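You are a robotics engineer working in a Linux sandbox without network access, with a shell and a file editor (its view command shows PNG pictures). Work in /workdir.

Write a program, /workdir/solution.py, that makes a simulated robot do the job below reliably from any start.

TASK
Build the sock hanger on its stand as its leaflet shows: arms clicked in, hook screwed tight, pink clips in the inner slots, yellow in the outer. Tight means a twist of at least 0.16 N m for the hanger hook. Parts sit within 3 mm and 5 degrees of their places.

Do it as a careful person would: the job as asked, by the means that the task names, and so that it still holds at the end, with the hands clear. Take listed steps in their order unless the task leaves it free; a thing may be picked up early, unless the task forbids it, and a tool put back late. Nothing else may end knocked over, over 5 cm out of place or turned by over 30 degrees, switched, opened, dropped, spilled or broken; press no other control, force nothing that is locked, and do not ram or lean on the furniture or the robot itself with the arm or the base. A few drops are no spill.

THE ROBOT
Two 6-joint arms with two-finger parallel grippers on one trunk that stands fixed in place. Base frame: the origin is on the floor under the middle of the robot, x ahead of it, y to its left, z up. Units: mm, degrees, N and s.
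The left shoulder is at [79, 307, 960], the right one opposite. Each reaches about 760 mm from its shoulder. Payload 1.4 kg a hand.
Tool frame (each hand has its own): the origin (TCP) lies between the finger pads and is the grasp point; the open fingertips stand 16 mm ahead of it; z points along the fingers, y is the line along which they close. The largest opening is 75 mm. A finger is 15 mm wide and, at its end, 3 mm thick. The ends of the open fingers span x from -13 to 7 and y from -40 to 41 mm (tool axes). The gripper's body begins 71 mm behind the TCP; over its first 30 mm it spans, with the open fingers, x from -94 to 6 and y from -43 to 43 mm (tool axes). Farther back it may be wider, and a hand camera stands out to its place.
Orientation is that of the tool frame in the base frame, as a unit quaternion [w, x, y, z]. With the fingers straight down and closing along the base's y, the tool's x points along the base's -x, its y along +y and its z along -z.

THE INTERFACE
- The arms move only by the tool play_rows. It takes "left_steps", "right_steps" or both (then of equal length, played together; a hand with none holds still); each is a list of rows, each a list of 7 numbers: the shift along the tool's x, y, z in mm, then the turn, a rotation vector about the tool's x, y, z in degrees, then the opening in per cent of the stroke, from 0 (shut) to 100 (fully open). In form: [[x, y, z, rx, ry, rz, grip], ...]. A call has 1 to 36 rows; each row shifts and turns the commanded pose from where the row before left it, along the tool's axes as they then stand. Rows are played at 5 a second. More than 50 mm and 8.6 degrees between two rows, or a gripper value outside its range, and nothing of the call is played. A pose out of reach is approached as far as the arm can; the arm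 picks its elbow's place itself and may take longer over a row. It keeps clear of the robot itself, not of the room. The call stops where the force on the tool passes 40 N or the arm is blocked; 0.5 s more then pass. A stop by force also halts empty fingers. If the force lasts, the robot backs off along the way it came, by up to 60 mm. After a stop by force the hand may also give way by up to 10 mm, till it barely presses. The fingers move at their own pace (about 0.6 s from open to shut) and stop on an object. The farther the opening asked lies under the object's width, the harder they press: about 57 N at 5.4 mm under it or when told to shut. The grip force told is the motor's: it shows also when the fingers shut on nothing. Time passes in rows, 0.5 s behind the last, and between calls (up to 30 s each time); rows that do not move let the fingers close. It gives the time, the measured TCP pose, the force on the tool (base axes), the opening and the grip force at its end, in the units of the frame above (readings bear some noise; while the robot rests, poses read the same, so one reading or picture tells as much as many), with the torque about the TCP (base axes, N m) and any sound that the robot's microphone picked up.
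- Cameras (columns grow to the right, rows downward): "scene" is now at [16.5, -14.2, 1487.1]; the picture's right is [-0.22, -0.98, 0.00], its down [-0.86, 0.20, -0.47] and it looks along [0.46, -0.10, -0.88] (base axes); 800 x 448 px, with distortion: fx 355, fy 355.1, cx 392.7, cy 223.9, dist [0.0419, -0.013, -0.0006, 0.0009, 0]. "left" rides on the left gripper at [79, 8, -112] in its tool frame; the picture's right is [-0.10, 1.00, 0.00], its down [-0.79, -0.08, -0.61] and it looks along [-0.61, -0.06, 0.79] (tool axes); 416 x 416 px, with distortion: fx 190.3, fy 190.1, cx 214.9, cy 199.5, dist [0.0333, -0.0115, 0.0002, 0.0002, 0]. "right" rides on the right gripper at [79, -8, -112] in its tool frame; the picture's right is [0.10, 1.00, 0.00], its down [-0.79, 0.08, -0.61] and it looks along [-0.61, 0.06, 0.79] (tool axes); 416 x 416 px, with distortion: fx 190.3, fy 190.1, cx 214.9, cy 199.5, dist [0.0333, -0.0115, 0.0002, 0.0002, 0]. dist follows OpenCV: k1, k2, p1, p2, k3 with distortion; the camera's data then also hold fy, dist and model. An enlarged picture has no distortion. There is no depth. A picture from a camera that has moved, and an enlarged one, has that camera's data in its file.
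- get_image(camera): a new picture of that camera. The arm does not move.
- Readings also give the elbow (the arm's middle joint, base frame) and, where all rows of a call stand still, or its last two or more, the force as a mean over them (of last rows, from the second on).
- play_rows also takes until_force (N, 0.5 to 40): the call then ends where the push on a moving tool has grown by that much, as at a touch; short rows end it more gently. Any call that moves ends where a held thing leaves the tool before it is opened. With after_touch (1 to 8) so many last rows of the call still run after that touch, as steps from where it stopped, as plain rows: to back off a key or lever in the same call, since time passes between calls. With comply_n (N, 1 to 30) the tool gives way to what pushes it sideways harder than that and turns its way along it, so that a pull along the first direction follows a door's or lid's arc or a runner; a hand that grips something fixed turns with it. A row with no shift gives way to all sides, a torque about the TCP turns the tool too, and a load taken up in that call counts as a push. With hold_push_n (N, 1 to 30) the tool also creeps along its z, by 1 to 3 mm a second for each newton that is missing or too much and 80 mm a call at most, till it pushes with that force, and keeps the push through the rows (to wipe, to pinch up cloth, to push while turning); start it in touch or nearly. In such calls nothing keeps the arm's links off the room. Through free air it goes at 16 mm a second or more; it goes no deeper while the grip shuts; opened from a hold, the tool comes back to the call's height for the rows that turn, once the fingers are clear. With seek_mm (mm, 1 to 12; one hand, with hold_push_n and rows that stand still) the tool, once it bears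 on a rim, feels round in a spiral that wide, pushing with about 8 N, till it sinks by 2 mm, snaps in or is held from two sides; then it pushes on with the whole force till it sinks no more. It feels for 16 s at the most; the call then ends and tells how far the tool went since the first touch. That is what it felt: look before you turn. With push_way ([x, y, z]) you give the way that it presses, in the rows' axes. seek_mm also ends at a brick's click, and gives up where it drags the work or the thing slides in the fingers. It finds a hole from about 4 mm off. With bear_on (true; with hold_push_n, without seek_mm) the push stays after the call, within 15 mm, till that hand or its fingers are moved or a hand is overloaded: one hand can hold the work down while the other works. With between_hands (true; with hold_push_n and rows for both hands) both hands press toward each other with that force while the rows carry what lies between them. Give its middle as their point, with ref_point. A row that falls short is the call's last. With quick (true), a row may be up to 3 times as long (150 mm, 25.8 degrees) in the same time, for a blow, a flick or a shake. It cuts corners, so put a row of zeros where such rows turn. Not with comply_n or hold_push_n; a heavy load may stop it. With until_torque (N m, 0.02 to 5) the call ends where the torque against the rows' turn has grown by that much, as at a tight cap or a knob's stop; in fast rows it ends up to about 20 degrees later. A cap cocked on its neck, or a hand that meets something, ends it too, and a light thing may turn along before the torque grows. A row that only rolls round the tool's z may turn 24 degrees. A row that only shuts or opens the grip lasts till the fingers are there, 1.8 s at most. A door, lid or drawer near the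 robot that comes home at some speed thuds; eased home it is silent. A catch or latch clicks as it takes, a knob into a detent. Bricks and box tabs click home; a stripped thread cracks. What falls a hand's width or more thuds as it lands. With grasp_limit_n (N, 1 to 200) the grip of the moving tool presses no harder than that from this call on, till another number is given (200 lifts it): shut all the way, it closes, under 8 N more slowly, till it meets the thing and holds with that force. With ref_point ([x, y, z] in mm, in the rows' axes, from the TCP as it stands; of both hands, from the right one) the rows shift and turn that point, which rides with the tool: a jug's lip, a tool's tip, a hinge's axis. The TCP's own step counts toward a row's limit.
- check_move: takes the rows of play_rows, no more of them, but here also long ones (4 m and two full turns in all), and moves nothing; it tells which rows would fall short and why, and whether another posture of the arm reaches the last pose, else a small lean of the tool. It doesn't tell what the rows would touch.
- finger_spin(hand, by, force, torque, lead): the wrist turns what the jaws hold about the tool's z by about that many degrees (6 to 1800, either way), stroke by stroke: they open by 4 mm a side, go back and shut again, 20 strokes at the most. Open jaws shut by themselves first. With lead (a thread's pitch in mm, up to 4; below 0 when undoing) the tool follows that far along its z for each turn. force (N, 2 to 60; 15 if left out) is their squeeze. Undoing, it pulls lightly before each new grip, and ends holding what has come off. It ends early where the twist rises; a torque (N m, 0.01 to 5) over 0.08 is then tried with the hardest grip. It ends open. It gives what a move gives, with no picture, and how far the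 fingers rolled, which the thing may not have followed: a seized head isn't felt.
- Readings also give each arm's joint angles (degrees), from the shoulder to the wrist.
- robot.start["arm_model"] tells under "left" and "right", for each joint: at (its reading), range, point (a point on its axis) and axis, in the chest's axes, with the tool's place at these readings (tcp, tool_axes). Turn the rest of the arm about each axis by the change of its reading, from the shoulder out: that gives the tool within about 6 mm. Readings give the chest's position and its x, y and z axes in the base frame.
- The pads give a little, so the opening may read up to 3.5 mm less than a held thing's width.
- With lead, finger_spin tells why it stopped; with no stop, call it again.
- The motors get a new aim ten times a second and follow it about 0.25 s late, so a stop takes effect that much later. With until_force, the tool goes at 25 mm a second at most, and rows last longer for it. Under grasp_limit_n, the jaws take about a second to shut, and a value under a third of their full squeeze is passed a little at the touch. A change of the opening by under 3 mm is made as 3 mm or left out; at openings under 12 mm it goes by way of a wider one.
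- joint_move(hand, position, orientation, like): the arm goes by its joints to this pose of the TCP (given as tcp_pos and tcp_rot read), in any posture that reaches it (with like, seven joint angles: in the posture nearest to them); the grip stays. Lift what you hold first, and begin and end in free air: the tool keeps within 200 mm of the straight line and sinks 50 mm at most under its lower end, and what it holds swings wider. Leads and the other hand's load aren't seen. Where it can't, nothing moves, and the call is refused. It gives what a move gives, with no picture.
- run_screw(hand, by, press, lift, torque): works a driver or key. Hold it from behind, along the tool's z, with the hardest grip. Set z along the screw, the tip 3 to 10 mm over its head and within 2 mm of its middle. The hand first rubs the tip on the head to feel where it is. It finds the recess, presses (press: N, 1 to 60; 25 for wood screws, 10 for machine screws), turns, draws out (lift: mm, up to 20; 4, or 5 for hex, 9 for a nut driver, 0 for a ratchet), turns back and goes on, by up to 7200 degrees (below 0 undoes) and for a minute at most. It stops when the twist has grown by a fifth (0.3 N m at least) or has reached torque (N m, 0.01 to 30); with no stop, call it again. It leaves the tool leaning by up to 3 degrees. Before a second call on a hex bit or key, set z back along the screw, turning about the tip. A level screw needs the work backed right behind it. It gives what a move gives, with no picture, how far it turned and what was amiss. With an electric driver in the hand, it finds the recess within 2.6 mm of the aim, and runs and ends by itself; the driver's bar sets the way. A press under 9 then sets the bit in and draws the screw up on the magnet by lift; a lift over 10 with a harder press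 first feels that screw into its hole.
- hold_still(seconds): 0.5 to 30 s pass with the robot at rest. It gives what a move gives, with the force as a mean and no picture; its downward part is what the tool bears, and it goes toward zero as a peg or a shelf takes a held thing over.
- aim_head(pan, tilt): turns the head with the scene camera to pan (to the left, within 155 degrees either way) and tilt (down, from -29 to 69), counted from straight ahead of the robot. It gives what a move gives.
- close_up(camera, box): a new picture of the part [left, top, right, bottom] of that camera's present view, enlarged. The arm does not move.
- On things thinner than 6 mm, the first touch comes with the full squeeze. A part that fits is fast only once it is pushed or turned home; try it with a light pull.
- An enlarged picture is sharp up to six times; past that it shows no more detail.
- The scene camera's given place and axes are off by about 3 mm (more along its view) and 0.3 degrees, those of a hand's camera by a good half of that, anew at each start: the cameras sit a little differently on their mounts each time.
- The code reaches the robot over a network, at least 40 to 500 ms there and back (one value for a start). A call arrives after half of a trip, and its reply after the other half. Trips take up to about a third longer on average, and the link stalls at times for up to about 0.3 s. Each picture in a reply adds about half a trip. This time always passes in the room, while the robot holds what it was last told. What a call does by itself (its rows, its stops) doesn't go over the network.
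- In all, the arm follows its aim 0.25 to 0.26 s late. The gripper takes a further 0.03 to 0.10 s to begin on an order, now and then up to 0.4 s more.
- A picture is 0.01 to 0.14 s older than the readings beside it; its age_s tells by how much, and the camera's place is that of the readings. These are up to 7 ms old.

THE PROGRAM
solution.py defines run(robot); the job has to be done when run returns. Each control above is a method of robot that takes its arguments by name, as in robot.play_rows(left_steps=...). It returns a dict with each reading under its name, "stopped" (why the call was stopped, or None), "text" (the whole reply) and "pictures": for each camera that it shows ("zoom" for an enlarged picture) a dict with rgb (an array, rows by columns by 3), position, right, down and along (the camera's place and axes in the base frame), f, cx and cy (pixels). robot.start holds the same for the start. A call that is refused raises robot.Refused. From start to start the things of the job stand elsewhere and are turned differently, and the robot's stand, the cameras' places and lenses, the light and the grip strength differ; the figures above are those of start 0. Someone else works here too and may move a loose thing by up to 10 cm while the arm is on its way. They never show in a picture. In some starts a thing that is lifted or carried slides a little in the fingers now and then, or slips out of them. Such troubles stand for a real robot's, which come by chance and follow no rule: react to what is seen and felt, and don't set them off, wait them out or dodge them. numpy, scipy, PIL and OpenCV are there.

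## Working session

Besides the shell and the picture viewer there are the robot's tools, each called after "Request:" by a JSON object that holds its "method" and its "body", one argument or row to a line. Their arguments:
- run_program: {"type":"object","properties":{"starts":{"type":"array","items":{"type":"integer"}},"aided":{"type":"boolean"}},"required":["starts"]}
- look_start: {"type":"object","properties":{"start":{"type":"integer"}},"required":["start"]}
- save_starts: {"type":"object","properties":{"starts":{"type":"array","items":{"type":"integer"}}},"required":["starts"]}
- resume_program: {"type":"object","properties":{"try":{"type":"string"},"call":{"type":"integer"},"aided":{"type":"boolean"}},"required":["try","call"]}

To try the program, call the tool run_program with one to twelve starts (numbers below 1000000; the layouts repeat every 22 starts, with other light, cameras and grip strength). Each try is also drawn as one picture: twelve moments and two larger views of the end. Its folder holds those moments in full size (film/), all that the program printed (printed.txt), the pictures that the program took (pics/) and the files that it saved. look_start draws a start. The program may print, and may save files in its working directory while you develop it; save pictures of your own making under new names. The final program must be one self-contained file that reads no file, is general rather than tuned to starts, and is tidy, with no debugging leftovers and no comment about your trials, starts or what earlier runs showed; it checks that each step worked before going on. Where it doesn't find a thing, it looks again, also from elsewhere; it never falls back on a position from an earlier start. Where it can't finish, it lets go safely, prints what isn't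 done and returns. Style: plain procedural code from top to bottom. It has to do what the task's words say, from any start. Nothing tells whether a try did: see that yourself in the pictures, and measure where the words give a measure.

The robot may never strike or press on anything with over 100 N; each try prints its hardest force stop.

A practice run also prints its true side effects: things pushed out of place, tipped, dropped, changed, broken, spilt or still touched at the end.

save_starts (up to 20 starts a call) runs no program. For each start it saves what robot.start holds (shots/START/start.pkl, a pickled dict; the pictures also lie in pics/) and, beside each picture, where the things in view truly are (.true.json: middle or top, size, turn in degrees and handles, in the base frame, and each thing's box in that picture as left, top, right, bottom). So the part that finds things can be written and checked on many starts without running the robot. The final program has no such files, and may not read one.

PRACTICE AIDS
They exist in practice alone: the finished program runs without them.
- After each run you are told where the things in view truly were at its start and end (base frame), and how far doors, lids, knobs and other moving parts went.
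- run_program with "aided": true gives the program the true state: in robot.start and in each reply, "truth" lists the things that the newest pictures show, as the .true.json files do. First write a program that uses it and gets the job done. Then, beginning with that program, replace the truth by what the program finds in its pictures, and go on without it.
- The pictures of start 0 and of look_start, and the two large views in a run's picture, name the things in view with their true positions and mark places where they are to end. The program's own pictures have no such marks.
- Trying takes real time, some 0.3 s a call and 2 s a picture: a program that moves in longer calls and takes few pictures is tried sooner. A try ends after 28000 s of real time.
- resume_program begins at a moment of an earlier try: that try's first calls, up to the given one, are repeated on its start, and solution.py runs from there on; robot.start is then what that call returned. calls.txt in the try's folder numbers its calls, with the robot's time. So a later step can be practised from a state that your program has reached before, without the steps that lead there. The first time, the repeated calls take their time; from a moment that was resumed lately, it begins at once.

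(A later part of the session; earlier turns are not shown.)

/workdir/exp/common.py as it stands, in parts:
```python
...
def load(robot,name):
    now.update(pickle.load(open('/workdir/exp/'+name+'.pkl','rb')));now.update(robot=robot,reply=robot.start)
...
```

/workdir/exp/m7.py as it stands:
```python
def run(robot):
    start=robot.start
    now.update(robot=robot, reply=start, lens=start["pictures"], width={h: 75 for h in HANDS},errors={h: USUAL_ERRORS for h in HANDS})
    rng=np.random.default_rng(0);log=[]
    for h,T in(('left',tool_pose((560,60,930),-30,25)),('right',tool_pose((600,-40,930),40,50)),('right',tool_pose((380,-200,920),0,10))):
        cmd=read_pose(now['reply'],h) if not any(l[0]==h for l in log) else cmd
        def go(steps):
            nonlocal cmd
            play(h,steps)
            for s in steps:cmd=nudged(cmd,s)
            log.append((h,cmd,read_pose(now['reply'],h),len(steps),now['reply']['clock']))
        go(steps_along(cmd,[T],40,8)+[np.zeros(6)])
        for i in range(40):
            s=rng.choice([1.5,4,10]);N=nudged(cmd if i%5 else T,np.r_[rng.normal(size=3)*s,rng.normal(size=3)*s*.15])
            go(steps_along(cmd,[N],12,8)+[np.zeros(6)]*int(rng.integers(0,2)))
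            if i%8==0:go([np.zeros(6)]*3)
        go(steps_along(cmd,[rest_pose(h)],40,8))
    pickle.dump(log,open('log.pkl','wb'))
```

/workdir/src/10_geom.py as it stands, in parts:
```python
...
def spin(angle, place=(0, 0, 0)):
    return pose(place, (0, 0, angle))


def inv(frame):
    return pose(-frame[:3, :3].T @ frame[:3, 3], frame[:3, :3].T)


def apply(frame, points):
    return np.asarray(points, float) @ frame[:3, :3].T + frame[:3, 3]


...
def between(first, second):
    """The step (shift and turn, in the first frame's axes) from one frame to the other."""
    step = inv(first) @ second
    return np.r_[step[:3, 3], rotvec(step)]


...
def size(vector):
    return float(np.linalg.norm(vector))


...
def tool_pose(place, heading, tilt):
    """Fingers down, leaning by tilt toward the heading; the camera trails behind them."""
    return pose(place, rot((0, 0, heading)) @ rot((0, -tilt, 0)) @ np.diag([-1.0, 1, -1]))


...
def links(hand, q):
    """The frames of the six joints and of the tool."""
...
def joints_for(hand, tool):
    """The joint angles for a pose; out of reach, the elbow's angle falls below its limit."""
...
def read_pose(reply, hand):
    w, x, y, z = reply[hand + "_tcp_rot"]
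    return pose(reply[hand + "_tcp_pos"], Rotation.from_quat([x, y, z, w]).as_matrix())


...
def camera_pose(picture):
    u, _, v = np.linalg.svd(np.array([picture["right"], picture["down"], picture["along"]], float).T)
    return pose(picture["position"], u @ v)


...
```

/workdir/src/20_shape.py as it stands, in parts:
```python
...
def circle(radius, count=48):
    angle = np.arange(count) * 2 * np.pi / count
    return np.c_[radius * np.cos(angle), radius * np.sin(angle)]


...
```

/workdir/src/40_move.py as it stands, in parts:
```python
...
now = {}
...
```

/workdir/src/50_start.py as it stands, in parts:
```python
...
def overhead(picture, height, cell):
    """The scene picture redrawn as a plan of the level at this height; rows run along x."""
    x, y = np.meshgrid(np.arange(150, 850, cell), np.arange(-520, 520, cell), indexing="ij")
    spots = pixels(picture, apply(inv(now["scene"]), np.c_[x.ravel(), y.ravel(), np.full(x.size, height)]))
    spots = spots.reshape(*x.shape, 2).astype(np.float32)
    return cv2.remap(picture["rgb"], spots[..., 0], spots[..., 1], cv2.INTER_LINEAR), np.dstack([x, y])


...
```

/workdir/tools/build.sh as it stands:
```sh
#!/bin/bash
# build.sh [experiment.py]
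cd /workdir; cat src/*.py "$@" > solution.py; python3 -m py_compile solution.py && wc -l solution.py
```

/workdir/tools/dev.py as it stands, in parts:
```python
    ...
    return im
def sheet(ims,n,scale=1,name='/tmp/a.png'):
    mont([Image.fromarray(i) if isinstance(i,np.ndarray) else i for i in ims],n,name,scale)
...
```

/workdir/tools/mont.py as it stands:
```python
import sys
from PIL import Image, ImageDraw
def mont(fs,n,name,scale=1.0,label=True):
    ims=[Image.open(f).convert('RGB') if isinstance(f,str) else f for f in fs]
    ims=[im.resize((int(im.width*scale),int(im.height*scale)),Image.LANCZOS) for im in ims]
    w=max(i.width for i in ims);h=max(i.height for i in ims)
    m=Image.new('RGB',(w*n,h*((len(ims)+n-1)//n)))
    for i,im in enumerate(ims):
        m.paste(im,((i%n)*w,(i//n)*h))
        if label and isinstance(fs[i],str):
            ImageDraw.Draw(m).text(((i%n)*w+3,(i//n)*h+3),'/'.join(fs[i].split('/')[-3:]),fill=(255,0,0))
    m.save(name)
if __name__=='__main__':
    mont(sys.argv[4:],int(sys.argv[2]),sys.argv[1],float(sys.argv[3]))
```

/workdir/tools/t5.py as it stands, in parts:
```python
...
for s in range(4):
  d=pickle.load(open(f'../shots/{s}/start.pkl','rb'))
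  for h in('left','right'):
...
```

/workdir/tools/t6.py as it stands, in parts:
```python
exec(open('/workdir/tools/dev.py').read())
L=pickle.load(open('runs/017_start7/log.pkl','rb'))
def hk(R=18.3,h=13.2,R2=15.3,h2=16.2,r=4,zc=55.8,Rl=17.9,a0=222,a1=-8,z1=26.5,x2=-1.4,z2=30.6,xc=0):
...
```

```bash
cd /workdir; cat > tools/t7.py <<'EOF'
exec(open('/workdir/tools/dev.py').read())
import matplotlib;matplotlib.use('Agg');import matplotlib.pyplot as plt
fig,ax=plt.subplots(6,6,figsize=(18,12))
for s,d in enumerate(('runs/021_start7','runs/021_start3')):
    L=pickle.load(open(d+'/log.pkl','rb'))
    for k in range(3):
        l=L[47*k+1:47*k+46]
        c=np.array([joints_for(x[0],x[1]) for x in l]);q=np.array([joints_for(x[0],x[2]) for x in l])
        for j in range(6):
            a=ax[j,3*s+k];a.scatter(np.diff(q[:,j]),(c-q)[1:,j],c=[x[3]>1 for x in l[1:]],s=12,cmap='bwr');a.grid();a.set_xlim(-2,2);a.set_title(f'j{j+1} {s} {k}',fontsize=8)
plt.tight_layout();plt.savefig('/tmp/a.png',dpi=85)
EOF
python3 tools/t7.py
```

```text
Traceback (most recent call last):
  File "/workdir/tools/t7.py", line 2, in <module>
    import matplotlib;matplotlib.use('Agg');import matplotlib.pyplot as plt
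    ^^^^^^^^^^^^^^^^^
ModuleNotFoundError: No module named 'matplotlib'
```

View /tmp/a.png

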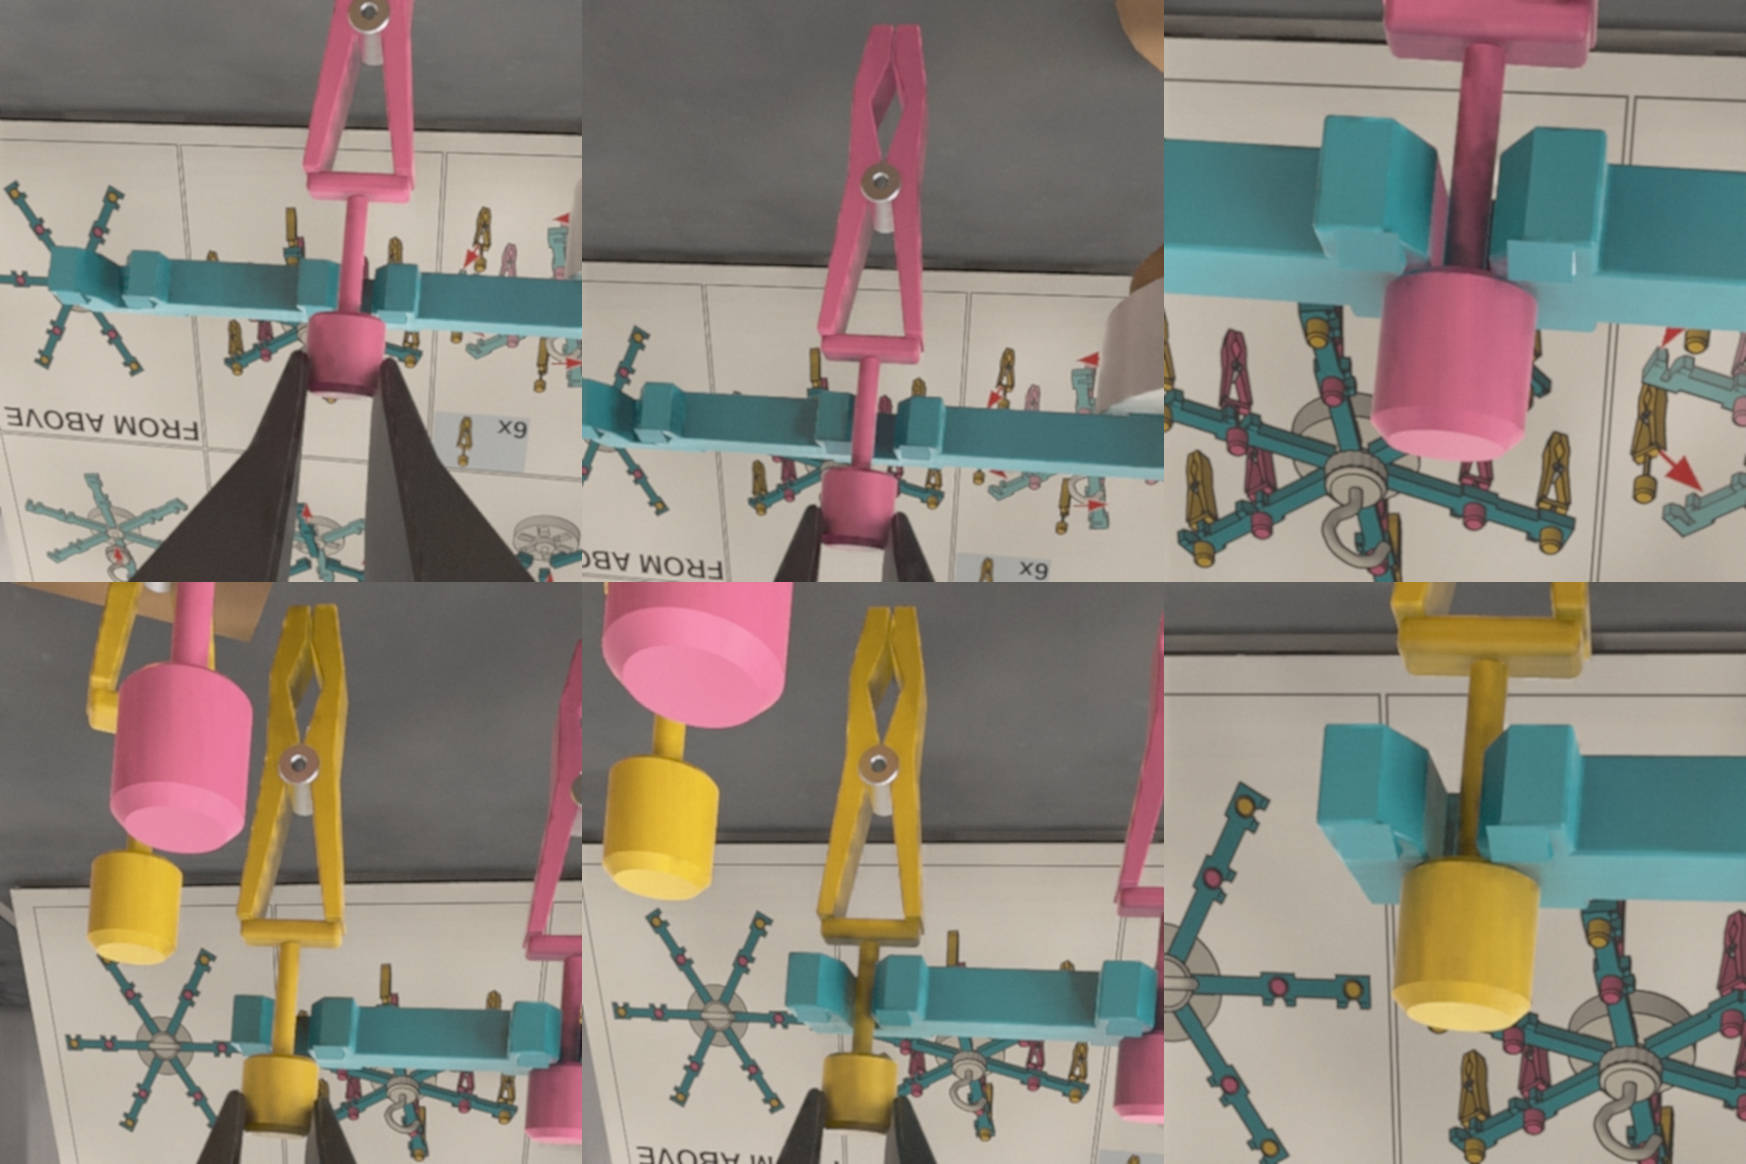

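```bash
cd /workdir; cat > tools/t7.py <<'EOF'
exec(open('/workdir/tools/dev.py').read())
im=np.full((900,1200,3),255,np.uint8)
for s,d in enumerate(('runs/021_start7','runs/021_start3')):
    L=pickle.load(open(d+'/log.pkl','rb'))
    for k in range(3):
        l=L[47*k+1:47*k+46]
        c=np.array([joints_for(x[0],x[1]) for x in l]);q=np.array([joints_for(x[0],x[2]) for x in l])
        dq=np.diff(q,axis=0);e=(c-q)[1:];out=[]
        for j in range(6):
            p,m=e[dq[:,j]>.15,j],e[dq[:,j]<-.15,j];out.append('%5.2f±%.2f(%.2f)'%((np.median(p)+np.median(m))/2,(np.median(p)-np.median(m))/2,(p.std()+m.std())/2))
            ox,oy=100+200*(3*s+k),75+150*j;cv2.line(im,(ox-90,oy),(ox+90,oy),(200,200,200));cv2.line(im,(ox,oy-65),(ox,oy+65),(200,200,200))
            for a,b,x in zip(dq[:,j],e[:,j]-np.median(e[:,j]),l[1:]):cv2.circle(im,(int(ox+np.clip(a,-2,2)*45),int(oy-b*100)),2,(255,0,0) if x[3]>1 else (0,0,255),-1)
        print(s,k,*out)
cv2.imwrite('/tmp/a.png',im)
EOF
python3 tools/t7.py
```

```text
0 0  0.04±0.03(0.08)  6.76±0.94(2.75) -15.01±2.44(5.43)  8.59±1.11(2.85)  0.42±0.10(0.15) -1.26±0.29(0.14)
0 1  0.09±0.05(0.07) -0.11±0.15(0.23)  0.14±0.09(0.43)  0.06±0.17(0.36)  0.01±0.19(0.19) -0.08±0.23(0.11)
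0 2  0.05±0.04(0.13) -0.19±0.10(0.14)  0.27±0.01(0.21) -0.18±0.15(0.17)  0.09±0.13(0.14) -0.08±0.16(0.20)
1 0  0.31±0.01(0.06)  5.17±-0.04(2.62) -12.62±1.60(4.84)  6.99±0.81(2.84) -0.21±0.20(0.18)  0.33±0.24(0.12)
1 1 -0.17±0.03(0.06)  0.16±0.19(0.22) -0.30±0.09(0.40)  0.21±0.22(0.30) -0.04±0.27(0.17) -0.03±0.28(0.14)
1 2 -0.02±0.03(0.10) -0.04±0.16(0.14)  0.07±0.09(0.21) -0.05±0.17(0.21)  0.10±0.26(0.14)  0.13±0.32(0.16)
```

View /tmp/a.png

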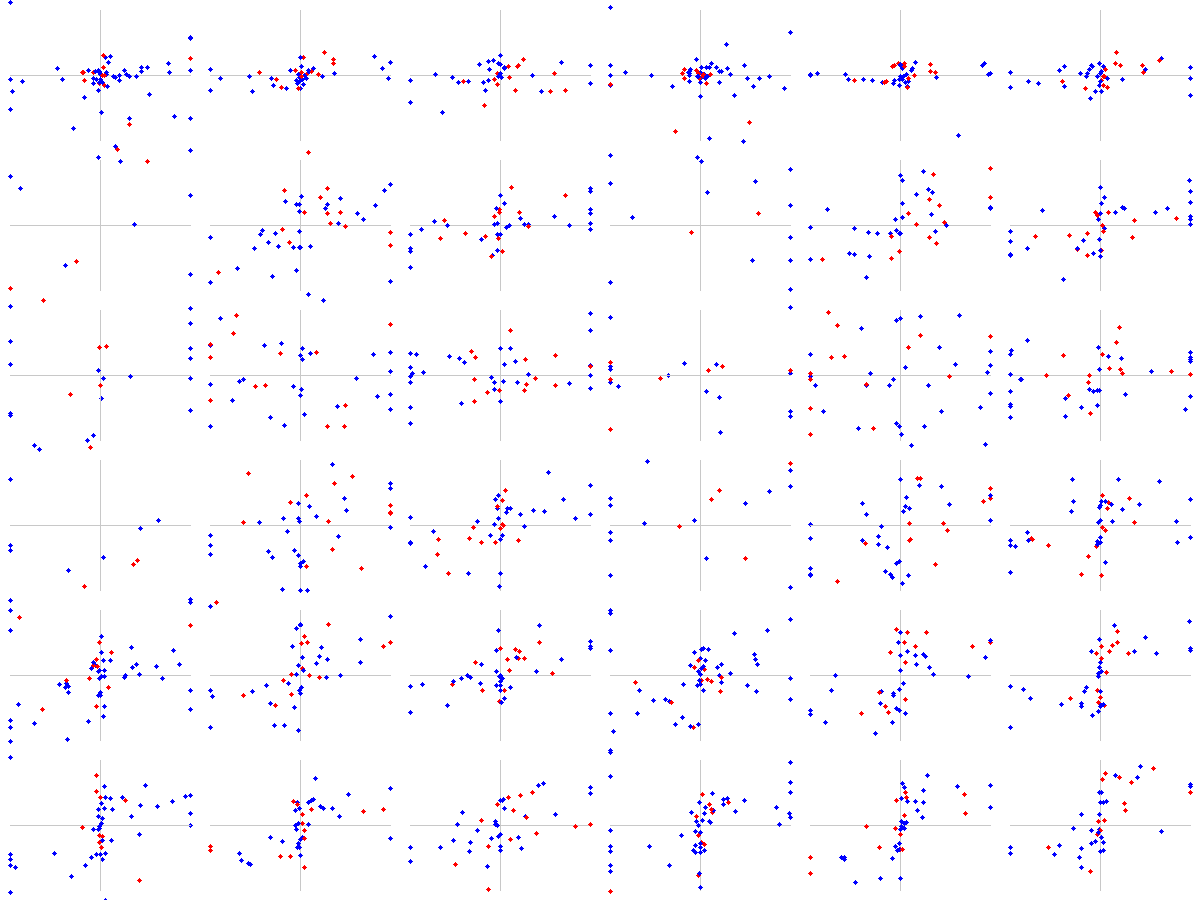

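```bash
cd /workdir; python3 - <<'EOF'
s=open('exp/m7.py').read()
s=s.replace("log.append((h,cmd,read_pose(now['reply'],h),len(steps),now['reply']['clock']))","log.append((h,cmd,read_pose(now['reply'],h),len(steps),now['reply']['clock'],now['reply'][h+'_joint angles'],now['reply'][h+'_tcp_rot']))")
s=s.replace("tool_pose((560,60,930),-30,25)","tool_pose((500,100,900),-30,25)")
open('exp/m7.py','w').write(s)
EOF
tools/build.sh exp/common.py exp/m7.py
```

```text
725 solution.py
```

Request:
{"method": "run_program", "body": {
  "starts": [3]
}}

```text
start 3: the program ran to its end; ended at 171 s after 141 calls; force stops 0; side effects: none; picture: runs/022_start3/film.png
truly, at the start (base frame, mm): hanger arm middle [320.0, 313.0, 738.0], turned -117.0 degrees; pink hanger clip middle [308.0, -247.0, 769.0], turned -79.0 degrees; yellow hanger clip middle [316.0, -291.0, 769.0], turned -79.0 degrees; hanger arm middle [363.0, 291.0, 738.0], turned -117.0 degrees; pink hanger clip middle [360.0, -282.0, 769.0], turned -79.0 degrees; yellow hanger clip middle [352.0, -239.0, 769.0], turned -79.0 degrees; hanger arm middle [405.0, 269.0, 738.0], turned -117.0 degrees; pink hanger clip middle [395.0, -231.0, 769.0], turned -79.0 degrees; yellow hanger clip middle [403.0, -274.0, 769.0], turned -79.0 degrees; hanger arm middle [470.0, -55.0, 726.0], turned 122.0 degrees; pink hanger clip middle [446.0, -266.0, 769.0], turned -79.0 degrees; yellow hanger clip middle [438.0, -223.0, 769.0], turned -79.0 degrees; hanger arm middle [491.0, 225.0, 738.0], turned -117.0 degrees; pink hanger clip middle [481.0, -215.0, 769.0], turned -79.0 degrees; yellow hanger clip middle [489.0, -258.0, 769.0], turned -79.0 degrees; hanger arm middle [533.0, 203.0, 738.0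], turned -117.0 degrees
truly, at the end (base frame, mm): hanger arm middle [320.0, 313.0, 738.0], turned -117.0 degrees; pink hanger clip middle [308.0, -247.0, 769.0], turned -79.0 degrees; yellow hanger clip middle [316.0, -291.0, 769.0], turned -79.0 degrees; hanger arm middle [363.0, 291.0, 738.0], turned -117.0 degrees; pink hanger clip middle [360.0, -282.0, 769.0], turned -79.0 degrees; yellow hanger clip middle [352.0, -239.0, 769.0], turned -79.0 degrees; hanger arm middle [405.0, 269.0, 738.0], turned -117.0 degrees; pink hanger clip middle [395.0, -231.0, 769.0], turned -79.0 degrees; yellow hanger clip middle [403.0, -274.0, 769.0], turned -79.0 degrees; hanger arm middle [470.0, -55.0, 726.0], turned 122.0 degrees; pink hanger clip middle [446.0, -266.0, 769.0], turned -79.0 degrees; yellow hanger clip middle [438.0, -223.0, 769.0], turned -79.0 degrees; hanger arm middle [491.0, 225.0, 738.0], turned -117.0 degrees; pink hanger clip middle [481.0, -215.0, 769.0], turned -79.0 degrees; yellow hanger clip middle [489.0, -258.0, 769.0], turned -79.0 degrees; hanger arm middle [533.0, 203.0, 738.0], turned -117.0 degrees
```

```bash
cd /workdir; cat > tools/t7.py <<'EOF'
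exec(open('/workdir/tools/dev.py').read())
L=pickle.load(open('runs/022_start3/log.pkl','rb'))
print(L[50][5],L[50][6],L[50][2][:3,3],joints_for('right',L[50][2]))
l=L[48:48+45]
c=np.array([joints_for(x[0],x[1]) for x in l]);q=np.array([np.delete(x[5],2) for x in l]);qi=np.array([joints_for(x[0],x[2]) for x in l])
print((q-qi).mean(0),(q-qi).std(0))
e=c-q;e-=np.median(e,0)
for i in range(1,45):print(l[i][3],(c[i]-c[i-1]).round(1),(q[i]-q[i-1]).round(1),e[i])
EOF
python3 tools/t7.py
```

```text
[21.8, 44.0, 0.0, 67.6, 17.7, 73.8, -10.8] [0.41, -0.309, 0.842, 0.167] [610.9 -38.2 933.1] [ 21.82  44.02  67.46  17.81  73.86 -10.8 ]
[ 0.    0.01 -0.01  0.01 -0.    0.01] [0.03 0.05 0.1  0.1  0.06 0.05]
3 [0. 0. 0. 0. 0. 0.] [0.  0.  0.1 0.  0.  0. ] [-0.22  0.01 -0.18 -0.25 -0.54 -0.19]
2 [-1.1  2.4 -3.6 -0.5 -3.   0.7] [-1.3  2.3 -3.6 -0.4 -3.3  0.1] [ 0.01  0.15 -0.2  -0.33 -0.19  0.43]
2 [ 0.1 -0.2  0.2 -0.3  0.1  0.3] [ 0.2  0.   0.1 -0.4  0.   0.6] [-0.11 -0.06 -0.08 -0.27 -0.1   0.16]
2 [-0.1 -1.5  1.9 -0.5 -0.  -0.1] [-0.2 -1.2  1.7 -0.3  0.   0. ] [ 0.01 -0.31  0.12 -0.42 -0.12  0.07]
2 [ 0.2  0.2 -0.9  1.5 -0.  -0.8] [ 0.2  0.1 -1.2  1.3  0.  -0.4] [-0.03 -0.26  0.46 -0.22 -0.12 -0.31]
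1 [ 0.9 -0.2  0.6  1.7  2.9 -0.3] [ 0.9 -0.1  0.5  1.4  2.7 -0.4] [-0.05 -0.39  0.53  0.09  0.11 -0.25]
1 [ 0.1  0.6 -1.1  0.6  0.1 -0. ] [ 0.2  0.1 -0.3  0.2  0.2 -0.1] [-0.12  0.08 -0.28  0.51  0.   -0.17]
2 [ 0.1 -1.4  1.4 -0.2  0.4  0.3] [ 0.  -0.9  0.7  0.2  0.   0. ] [-0.03 -0.44  0.46  0.06  0.42  0.15]
2 [-0.8  1.  -0.5 -0.8 -1.7 -0.3] [-0.7  0.6 -0.3 -0.3 -1.   0. ] [-0.09 -0.03  0.27 -0.47 -0.27 -0.12]
3 [0. 0. 0. 0. 0. 0.] [0. 0. 0. 0. 0. 0.] [-0.09 -0.03  0.27 -0.47 -0.27 -0.12]
2 [-0.4 -1.2  1.4 -0.1 -0.4  0.7] [-0.4 -0.8  1.3 -0.4 -0.3  0.7] [-0.1  -0.4   0.34 -0.19 -0.4  -0.09]
3 [ 2.   1.6 -3.9  3.3  2.2 -0.3] [ 1.9  0.9 -3.1  2.4  1.6 -0.3] [ 0.04  0.26 -0.43  0.73  0.25 -0.1 ]
1 [ 0.1  0.6 -1.1  1.  -0.2  0.2] [ 0.1  1.  -1.7  1.5  0.   0. ] [ 0.02 -0.11  0.17  0.19  0.09  0.06]
1 [-0.5  0.7 -1.5  0.4 -0.9  0.2] [-0.4  0.8 -2.   1.  -0.7  0.1] [-0.11 -0.19  0.71 -0.36 -0.07  0.17]
2 [ 0.2  1.1 -1.2 -0.2 -0.6  0.8] [ 0.1  0.6 -0.1 -0.6 -0.4  0.7] [ 0.    0.32 -0.39  0.03 -0.22  0.24]
2 [ 0.  -0.6  1.  -0.5 -0.3  0.1] [ 0.1 -0.2  0.9 -0.4  0.   0. ] [-0.08 -0.12 -0.26 -0.1  -0.57  0.31]
3 [-2.3 -1.4  1.6  0.3 -1.  -1.7] [-2.4 -1.4  1.8 -0.2 -1.4 -1.2] [ 0.03 -0.09 -0.49  0.41 -0.14 -0.19]
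1 [-0.   4.1 -8.2  6.4  0.6 -2.3] [ 0.   3.6 -7.9  6.1  0.3 -2.2] [ 0.01  0.45 -0.78  0.76  0.19 -0.28]
3 [0. 0. 0. 0. 0. 0.] [ 0.   0.2 -0.4  0.2  0.  -0.1] [ 0.01  0.25 -0.38  0.56  0.19 -0.18]
1 [ -0.5   5.4 -10.1   8.5  -1.6  -3.4] [ -0.4   5.4 -10.1   8.8  -0.9  -3.1] [-0.06  0.29 -0.35  0.25 -0.47 -0.47]
2 [ 0.5  0.2 -1.4  1.   0.4  1.1] [ 0.4  0.3 -1.6  1.   0.   0.4] [ 0.07  0.22 -0.13  0.29 -0.03  0.2 ]
2 [-0.   2.1 -4.6  2.7 -0.1  0.2] [ 0.   1.7 -3.7  2.1  0.   0. ] [ 0.06  0.61 -1.06  0.94 -0.08  0.37]
3 [  1.9 -12.2  26.5 -21.4   3.4   4.6] [  2.  -11.   25.  -20.2   3.3   4.8] [-0.   -0.58  0.49 -0.27  0.02  0.19]
1 [ 0.7 -1.7  2.7 -1.8  1.6  1.2] [ 0.6 -1.9  2.8 -1.6  1.2  1.2] [ 0.07 -0.39  0.37 -0.49  0.38  0.18]
2 [ 0.2 -0.6  0.8 -0.2  0.5  0.1] [ 0.2 -0.5  0.5 -0.1  0.3  0.1] [ 0.11 -0.54  0.63 -0.6   0.56  0.13]
2 [ 0.7  1.4 -0.8  0.   1.3  0. ] [ 0.7  0.5  0.  -0.4  1.5  0. ] [ 0.13  0.33 -0.21 -0.17  0.37  0.17]
1 [ 0.2  0.7 -0.5  0.9  1.  -0.2] [ 0.3  0.9 -0.5  0.5  1.2  0. ] [ 0.06  0.15 -0.24  0.27  0.2   0.  ]
3 [0. 0. 0. 0. 0. 0.] [ 0.   0.  -0.1  0.  -0.1  0. ] [ 0.06  0.15 -0.14  0.27  0.3   0.  ]
3 [-2.2  0.2 -1.6  0.4 -4.7 -1.5] [-2.2  0.3 -1.7  0.5 -4.1 -1.2] [ 0.02  0.04  0.    0.15 -0.27 -0.31]
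1 [ 0.7  0.7 -1.  -0.3  0.6  0.5] [ 0.6  0.7 -1.1 -0.2  0.2  0.1] [0.14 0.05 0.11 0.   0.17 0.12]
1 [-1.1  1.1 -3.2  3.2 -0.8 -0.9] [-1.   1.1 -3.3  3.2 -0.5 -0.6] [ 0.04  0.    0.21  0.04 -0.08 -0.14]
5 [-1.2 -6.7  4.3  3.2 -0.   1.7] [-1.1 -6.7  4.9  2.7 -0.1  1.2] [-0.02  0.04 -0.34  0.53  0.    0.35]
2 [-0.7 -0.8  0.7  0.  -1.   0.4] [-0.7 -0.5  0.6  0.3 -0.8  0.5] [ 0.   -0.23 -0.22  0.25 -0.15  0.22]
5 [ 2.3  5.3 -0.5 -6.   1.  -1.8] [ 2.3  4.8 -0.4 -5.9  0.6 -1.1] [ 0.02  0.28 -0.35  0.14  0.29 -0.49]
2 [-0.2  0.3  0.  -0.2  0.6 -1.2] [-0.2  0.4 -0.2  0.   0.7 -1.1] [-0.03  0.2  -0.14 -0.04  0.22 -0.6 ]
2 [ 0.2 -0.5  1.5 -0.7  0.5 -0.4] [ 0.2 -0.1  0.7 -0.1  0.6 -0.6] [-0.06 -0.24  0.7  -0.6   0.1  -0.39]
3 [0. 0. 0. 0. 0. 0.] [ 0.   0.   0.   0.  -0.1  0. ] [-0.06 -0.24  0.7  -0.6   0.2  -0.39]
1 [-0.1 -0.2  0.5 -0.6  0.2  0.4] [-0.1 -0.1  1.  -0.9  0.2  0.1] [-0.02 -0.35  0.22 -0.28  0.19 -0.04]
1 [-0.   1.  -2.5  1.2 -0.6 -0.1] [ 0.   0.5 -2.3  0.7 -0.2  0. ] [-0.06  0.18 -0.01  0.18 -0.18 -0.13]
1 [ 0.4 -0.8  0.8  0.1 -0.4  2. ] [ 0.4 -0.2  0.4  0.2 -0.4  1.7] [-0.01 -0.4   0.43  0.05 -0.17  0.15]
2 [ 1.9 -0.7  3.4 -5.3  0.8  2.3] [ 1.9 -0.9  3.5 -4.4  0.5  2.2] [ 0.02 -0.21  0.32 -0.84  0.1   0.28]
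1 [ 0.1  0.4 -1.1  0.7  0.4  0.2] [ 0.   0.1 -0.9 -0.1  0.   0.1] [ 0.11  0.1   0.09 -0.    0.47  0.41]
2 [ 0.2  1.  -1.6  1.   0.3 -0.3] [ 0.3  1.1 -1.6  0.8  0.5  0. ] [0.02 0.05 0.05 0.24 0.27 0.15]
3 [-1.9 -0.9  4.4 -6.1 -2.3  0.9] [-1.8 -0.6  4.4 -5.6 -1.7  0.8] [-0.04 -0.25  0.06 -0.25 -0.37  0.23]
```

```bash
cd /workdir; cat > tools/t7.py <<'EOF'
exec(open('/workdir/tools/dev.py').read())
for run in ('022_start3','021_start7'):
  L=pickle.load(open('runs/'+run+'/log.pkl','rb'))
  for k in range(3):
    if run!='022_start3' and k==0:continue
    l=L[47*k+1:47*k+46];h=l[0][0]
    c=np.array([joints_for(h,x[1]) for x in l]);q=np.array([joints_for(h,x[2]) for x in l])
    def res(p,own=False):
        d,g=abs(p[:6]),p[6:];out=[];m=q[0]
        for i in range(1,len(q)):
            m=np.clip(m if own else q[i-1],c[i]-g-d,c[i]-g+d);out.append(between(l[i][2],links(h,m)[-1])*[1,1,1,2,2,2])
        return np.array(out)
    s=least_squares(lambda p:res(p).ravel(),np.r_[[.1,.3,.3,.3,.3,.3],np.median(c-q,0)],diff_step=1e-2,loss='soft_l1')
    s0=least_squares(lambda g:res(np.r_[np.zeros(6),g]).ravel(),np.median(c-q,0))
    print(run,k,'d',abs(s.x[:6]),'g',s.x[6:],'\n  rms',res(s.x).std(0),'own',res(s.x,1).std(0),'none',s0.fun.reshape(-1,6).std(0))
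EOF
python3 tools/t7.py
```

```text
022_start3 0 d [0.03 0.19 0.05 0.13 0.24 0.29] g [ 0.05  0.07 -0.21  0.08 -0.09 -0.01] 
  rms [0.7  0.43 0.59 0.21 0.31 0.19] own [0.63 0.47 0.63 0.2  0.3  0.2 ] none [1.02 0.72 1.19 0.43 0.59 0.47]
022_start3 1 d [0.02 0.24 0.13 0.22 0.22 0.27] g [-0.14  0.16 -0.26  0.12  0.05 -0.05] 
  rms [1.07 0.54 0.58 0.22 0.31 0.22] own [1.16 0.59 0.64 0.25 0.31 0.23] none [1.65 0.74 1.16 0.48 0.64 0.48]
022_start3 2 d [0.08 0.11 0.07 0.09 0.3  0.3 ] g [-0.03 -0.14  0.22 -0.16  0.14  0.2 ] 
  rms [0.77 0.56 0.51 0.17 0.27 0.25] own [0.74 0.64 0.49 0.18 0.27 0.26] none [0.81 0.79 0.69 0.52 0.38 0.48]
021_start7 1 d [0.05 0.22 0.06 0.29 0.21 0.23] g [ 0.07 -0.1   0.13 -0.   -0.03 -0.06] 
  rms [1.13 0.51 0.63 0.27 0.31 0.25] own [0.98 0.55 0.7  0.27 0.3  0.26] none [2.3  0.66 1.15 0.47 0.83 0.48]
021_start7 2 d [0.06 0.1  0.02 0.18 0.21 0.2 ] g [ 0.05 -0.15  0.24 -0.16  0.08 -0.05] 
  rms [0.69 0.64 0.49 0.23 0.25 0.25] own [0.68 0.72 0.49 0.23 0.25 0.24] none [0.94 0.89 0.69 0.41 0.42 0.39]
```

```bash
cd /workdir; cat >> tools/t7.py <<'EOF'
    r=res(s.x)[:,:3];st=np.array([size(between(l[i-1][1],l[i][1])[:3]) for i in range(1,len(l))])
    for lo,hi in((.01,4),(4,9),(9,99)):
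        m=(st>lo)&(st<hi);m[0]=False;i=np.flatnonzero(m)
        print('    ',lo,hi,m.sum(),'abs',np.sqrt((r[i]**2).sum(1).mean()).round(2),'rel',np.sqrt(((r[i]-r[i-1])**2).sum(1).mean()).round(2),'half',np.sqrt(((r[i]-.5*r[i-1])**2).sum(1).mean()).round(2))
EOF
python3 tools/t7.py | grep abs
```

```text
     0.01 4 13 abs 1.08 rel 1.19 half 1.03
     4 9 11 abs 1.09 rel 1.3 half 1.05
     9 99 15 abs 0.99 rel 1.22 half 1.01
     0.01 4 9 abs 1.27 rel 2.02 half 1.55
     4 9 18 abs 1.22 rel 1.48 half 1.2
     9 99 12 abs 1.44 rel 1.48 half 1.29
     0.01 4 14 abs 1.15 rel 1.47 half 1.2
     4 9 10 abs 0.85 rel 1.21 half 0.91
     9 99 15 abs 1.18 rel 1.42 half 1.19
     0.01 4 9 abs 1.25 rel 1.93 half 1.47
     4 9 18 abs 1.45 rel 2.11 half 1.65
     9 99 12 abs 1.46 rel 1.67 half 1.41
     0.01 4 14 abs 1.16 rel 1.47 half 1.16
     4 9 10 abs 1.02 rel 1.12 half 0.98
     9 99 15 abs 1.06 rel 1.2 half 1.01
```

```bash
cd /workdir
cat > /tmp/t.py <<'EOF'
exec(open('/workdir/tools/dev.py').read())
ims=[]
for s in range(22):
    p=pickle.load(open(f'shots/{s}/start.pkl','rb'))['pictures']['scene'];now['scene']=camera_pose(p)
    im=overhead(p,720,2.6)[0][::-1,::-1].copy();cv2.putText(im,str(s),(3,20),0,.7,(255,0,0),2);ims.append(im)
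sheet(ims,5,1)
EOF
python3 /tmp/t.py
```

```text
(no output)
```

View /tmp/a.png

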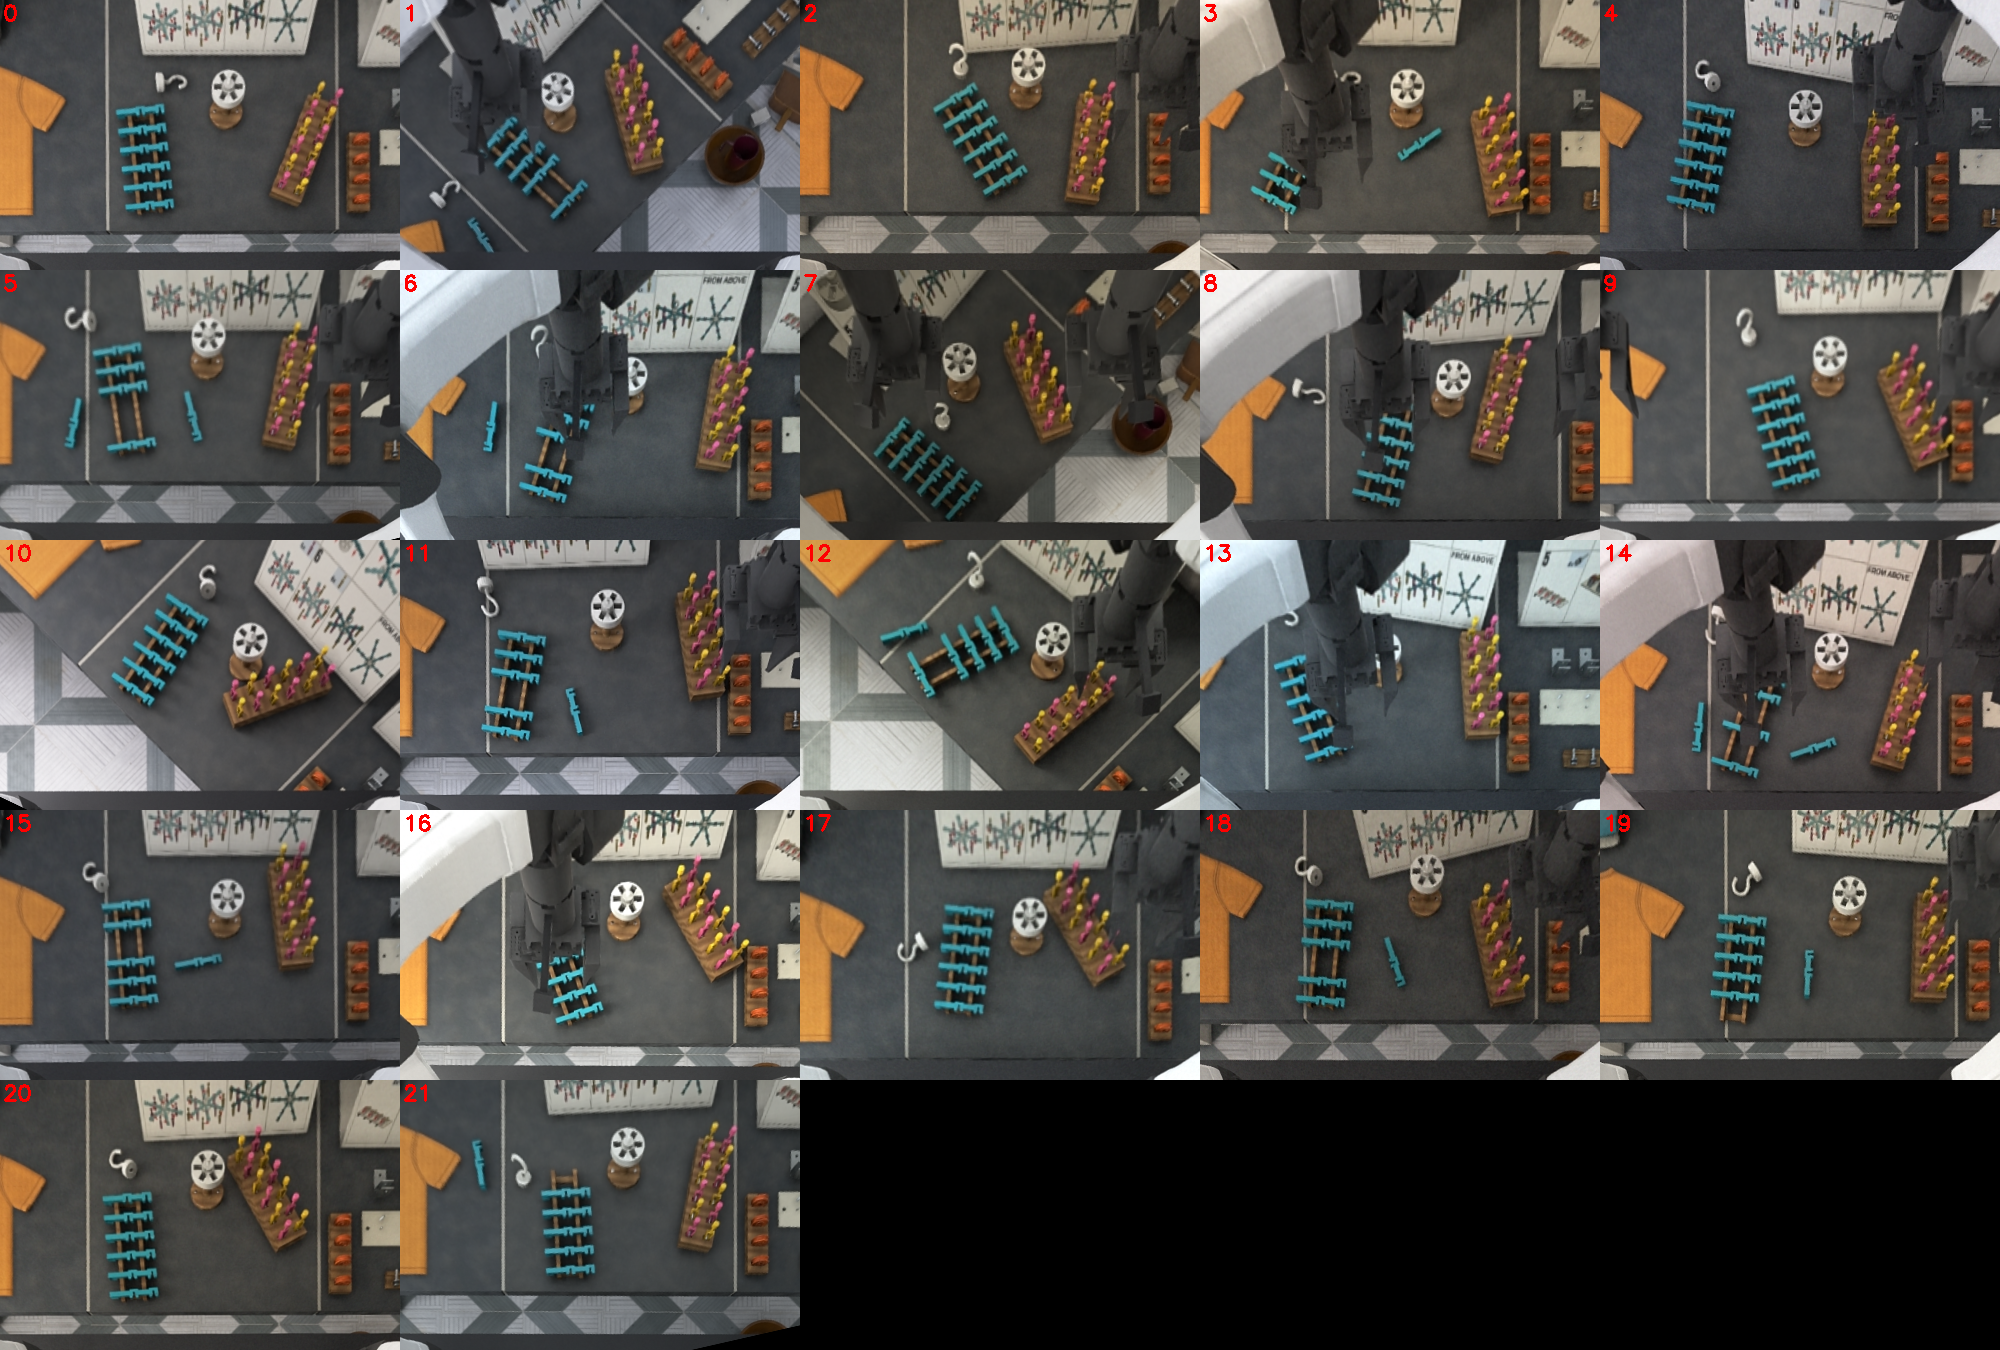

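```bash
cd /workdir; cat > tools/lay.py <<'EOF'
exec(open('/workdir/tools/dev.py').read())
H=pickle.load(open('tools/hubs.pkl','rb'))
def truth(s):
    out=[]
    for f in glob.glob(f'shots/{s}/pics/*.true.json'):
        d=json.load(open(f));d=d if isinstance(d,list) else d.get('things',d)
        out+=d
    return out
if __name__=='__main__':
    print(H[0],H[17]);print(json.load(open(glob.glob('shots/17/pics/*scene*.true.json')[0])).__repr__()[:900])
    print(len(truth(17)))
EOF
python3 tools/lay.py; ls shots/17/pics
```

```text
[546.37 -69.58 815.  ] [506.25 -67.94 815.  ]
{'time_s': 0.0, 'things': [{'name': 'hanger arm', 'centre': [323.0, 101.0, 738.0], 'size': [121.0, 21.0, 21.0], 'yaw': -96.0, 'tilt': 0, 'foot_top_z': [728.0, 748.0], 'box': [343, 258, 386, 272]}, {'name': 'pink hanger clip', 'centre': [408.0, -250.0, 769.0], 'size': [18.0, 13.0, 88.0], 'yaw': -59.0, 'tilt': 0, 'foot_top_z': [725.0, 813.0], 'box': [487, 230, 499, 246]}, {'name': 'yellow hanger clip', 'centre': [430.0, -288.0, 769.0], 'size': [18.0, 13.0, 88.0], 'yaw': -59.0, 'tilt': 0, 'foot_top_z': [725.0, 813.0], 'box': [500, 224, 513, 239]}, {'name': 'hanger arm', 'centre': [371.0, 96.0, 738.0], 'size': [121.0, 21.0, 21.0], 'yaw': -96.0, 'tilt': 0, 'foot_top_z': [728.0, 748.0], 'box': [347, 243, 389, 256]}, {'name': 'pink hanger clip', 'centre': [468.0, -266.0, 769.0], 'size': [18.0, 13.0, 88.0], 'yaw': -59.0, 'tilt': 0, 'foot_top_z': [725.0, 813.0], 'box': [490, 213, 502, 227]}, {'na
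48
000_left.json
000_left.png
000_left.true.json
000_right.json
000_right.png
000_right.true.json
000_scene.json
000_scene.png
000_scene.true.json
```

```bash
cd /workdir; cat > tools/lay.py <<'EOF'
exec(open('/workdir/tools/dev.py').read())
H=pickle.load(open('tools/hubs.pkl','rb'))
def truth(s):
    out=[]
    for f in glob.glob(f'shots/{s}/pics/*.true.json'):
        for t in json.load(open(f))['things']:
            if not any(t['name']==o['name'] and t['centre']==o['centre'] for o in out):out.append(t)
    return out
def layout(s):
    T=truth(s);e=np.array([16,-14,1487.]);hub=e+(H[s]-e)*(1487-809.5)/(1487-815)
    hub=spin({1:15,7:15,10:45,12:45}.get(s,30),hub)
    C=[t for t in T if 'clip' in t['name']];yaw=C[0]['yaw'];P=np.array([t['centre'] for t in C]);L=apply(spin(-yaw),P)
    pts=[(x,y) for x in(L[:,0].min(),L[:,0].max()) for y in L[:,1].min()+44*np.arange(6)]
    block=spin(yaw,apply(spin(yaw),(*np.mean(pts,0),720)))
    return hub,block,T
if __name__=='__main__':
  for s in range(22):
    hub,block,T=layout(s);clips=apply(block,[(x,y,0) for x in(-22,22) for y in np.arange(-110,111,44)])
    best=[];leg=[]
    for k in range(6):
        A=hub@spin(60*k);l=apply(inv(A),clips);best.append(np.hypot(np.clip(l[:,0]-136,0,None)+np.clip(-l[:,0],0,None),np.clip(abs(l[:,1]+1.5)-10.5,0,None)).min()-6.5)
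        for x in(76,125):
            b=apply(inv(block),apply(A,(x,0,0)));leg.append(max(abs(b[0])-44,abs(b[1])-132))
    print(s,hub[:2,3].round(0),'nearest clip',np.hypot(*(clips-hub[:3,3])[:,:2].T).min().round(0),'bar-head gap',np.sort(best)[:2].round(0),'slot-block',np.sort(leg)[:3].round(0),len([t for t in T if 'clip' in t['name']]),[(t['centre'],t['yaw'],t['tilt'],t['size']) for t in T if 'hook' in t['name']])
EOF
python3 tools/lay.py
```

```text
0 [551. -70.] nearest clip 199.0 bar-head gap [62. 81.] slot-block [ 61.  78. 106.] 10 []
1 [537.  97.] nearest clip 159.0 bar-head gap [29. 34.] slot-block [29. 29. 71.] 10 []
2 [605. -68.] nearest clip 156.0 bar-head gap [27. 59.] slot-block [18. 57. 57.] 10 []
3 [552. -16.] nearest clip 192.0 bar-head gap [ 50. 123.] slot-block [ 36.  84. 109.] 10 []
4 [508. -13.] nearest clip 170.0 bar-head gap [27. 90.] slot-block [23. 72. 87.] 10 []
5 [599. -17.] nearest clip 200.0 bar-head gap [57. 97.] slot-block [ 54.  95. 102.] 10 []
6 [520. -83.] nearest clip 211.0 bar-head gap [ 70. 111.] slot-block [ 65. 110. 113.] 10 []
7 [542.  90.] nearest clip 146.0 bar-head gap [11. 31.] slot-block [ 8. 24. 54.] 10 []
8 [ 505. -124.] nearest clip 101.0 bar-head gap [-6.  6.] slot-block [-43.  -8.   3.] 10 []
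9 [552. -80.] nearest clip 141.0 bar-head gap [-1. 96.] slot-block [-8. 38. 81.] 10 []
10 [ 519. -121.] nearest clip 83.0 bar-head gap [-6. -6.] slot-block [-33. -14. -11.] 10 []
11 [596. -20.] nearest clip 206.0 bar-head gap [ 65. 118.] slot-block [ 61. 106. 109.] 10 []
12 [ 525. -123.] nearest clip 119.0 bar-head gap [-6. 31.] slot-block [-28.  21.  25.] 10 []
13 [497.  36.] nearest clip 221.0 bar-head gap [ 79. 138.] slot-block [ 74. 123. 131.] 10 []
14 [500. -74.] nearest clip 182.0 bar-head gap [46. 72.] slot-block [40. 70. 87.] 10 []
15 [557. -64.] nearest clip 149.0 bar-head gap [11. 52.] slot-block [ 3. 52. 52.] 10 []
16 [549. -63.] nearest clip 151.0 bar-head gap [27. 57.] slot-block [21. 41. 63.] 10 []
17 [510. -68.] nearest clip 104.0 bar-head gap [-5. -2.] slot-block [-26.   1.  15.] 10 []
18 [608. -71.] nearest clip 142.0 bar-head gap [20. 71.] slot-block [18. 30. 65.] 10 []
19 [ 561. -120.] nearest clip 195.0 bar-head gap [ 52. 109.] slot-block [ 48.  97. 106.] 10 []
20 [549. -21.] nearest clip 103.0 bar-head gap [-6. 13.] slot-block [-30.  13.  14.] 10 []
21 [605. -61.] nearest clip 197.0 bar-head gap [58. 95.] slot-block [ 53.  93. 101.] 10 []
```

```bash
cd /workdir; cat > /tmp/t.py <<'EOF'
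exec(open('/workdir/tools/dev.py').read())
for s in ('011_start0','012_start12'):
    L=pickle.load(open(f'runs/{s}/log.pkl','rb'));print(type(L),len(L))
    if isinstance(L,dict):print({k:type(v) for k,v in L.items()})
    else:
        for l in L[:14]:print([x if isinstance(x,(str,int)) else type(x).__name__ for x in l] if not isinstance(l,dict) else list(l))
EOF
python3 /tmp/t.py; sed -n 1,40p exp/survey.py | cut -c1-220 | tail -25
```

```text
<class 'dict'> 5
{'start': <class 'dict'>, 'obs': <class 'list'>, 'hub': <class 'tuple'>, 'scene': <class 'dict'>, 'tiles': <class 'list'>}
<class 'dict'> 6
{'start': <class 'dict'>, 'obs': <class 'list'>, 'fingers': <class 'dict'>, 'hub': <class 'tuple'>, 'scene': <class 'dict'>, 'tiles': <class 'list'>}
    W,H=(800,448) if cam=='scene' else (416,416)
    w=int(min(w,W));h=int(w*H/W);x=int(np.clip(c[0]-w/2,0,W-w));y=int(np.clip(c[1]-h/2,0,H-h))
    return S['robot'].close_up(camera=cam,box=[x,y,x+w,y+h])['pictures']['zoom']
def overhead(p,cam,z,x0=200,x1=800,y0=-450,y1=450,mm=2):
    X,Y=np.meshgrid(np.arange(x0,x1,mm),np.arange(y0,y1,mm),indexing='ij')
    u=pixels(p,apply(inv(cam),np.c_[X.ravel(),Y.ravel(),X.ravel()*0+z])).reshape(*X.shape,2).astype(np.float32)
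    return cv2.remap(p['rgb'],u[...,0],u[...,1],cv2.INTER_LINEAR)
def find_hub(p):
    g=overhead(p,camera_pose(p),806).min(2).astype(np.float32)
    X,Y=np.meshgrid(np.arange(-22,23)*2.,np.arange(-22,23)*2.,indexing='ij');r=np.hypot(X,Y);best=[]
    for yaw in range(0,60,10):
        a=np.radians(wrap(np.degrees(np.arctan2(Y,X))-yaw,60))
        t=(r<38)&~((abs(r*np.cos(a)-24)<9.3)&(abs(r*np.sin(a))<6.4))
        best.append(cv2.matchTemplate(g,cv2.GaussianBlur(t.astype(np.float32),(0,0),1),cv2.TM_CCOEFF_NORMED))
    k,i,j=np.unravel_index(np.argmax(best),np.shape(best))
    return spin(k*10,(200+2*(i+22),-450+2*(j+22),806))
def run(robot):
    S.update(robot=robot,r=robot.start);log=dict(start={k:v for k,v in robot.start.items() if k!='pictures'},obs=[])
    park={h:tool_pose((230,500*SIDE[h],1010),15*SIDE[h],0) for h in HANDS}
    log['fingers']={}
    for h in HANDS:
        go(h,tool_pose((330,480*SIDE[h],1030),0,55),rest=2)
        log['fingers'][h]=[(zoom(h,(212,215),140),S['r'])]
        go(h,grip=40,rest=4);log['fingers'][h].append((zoom(h,(212,215),140),S['r']))
        go(h,park[h])
```

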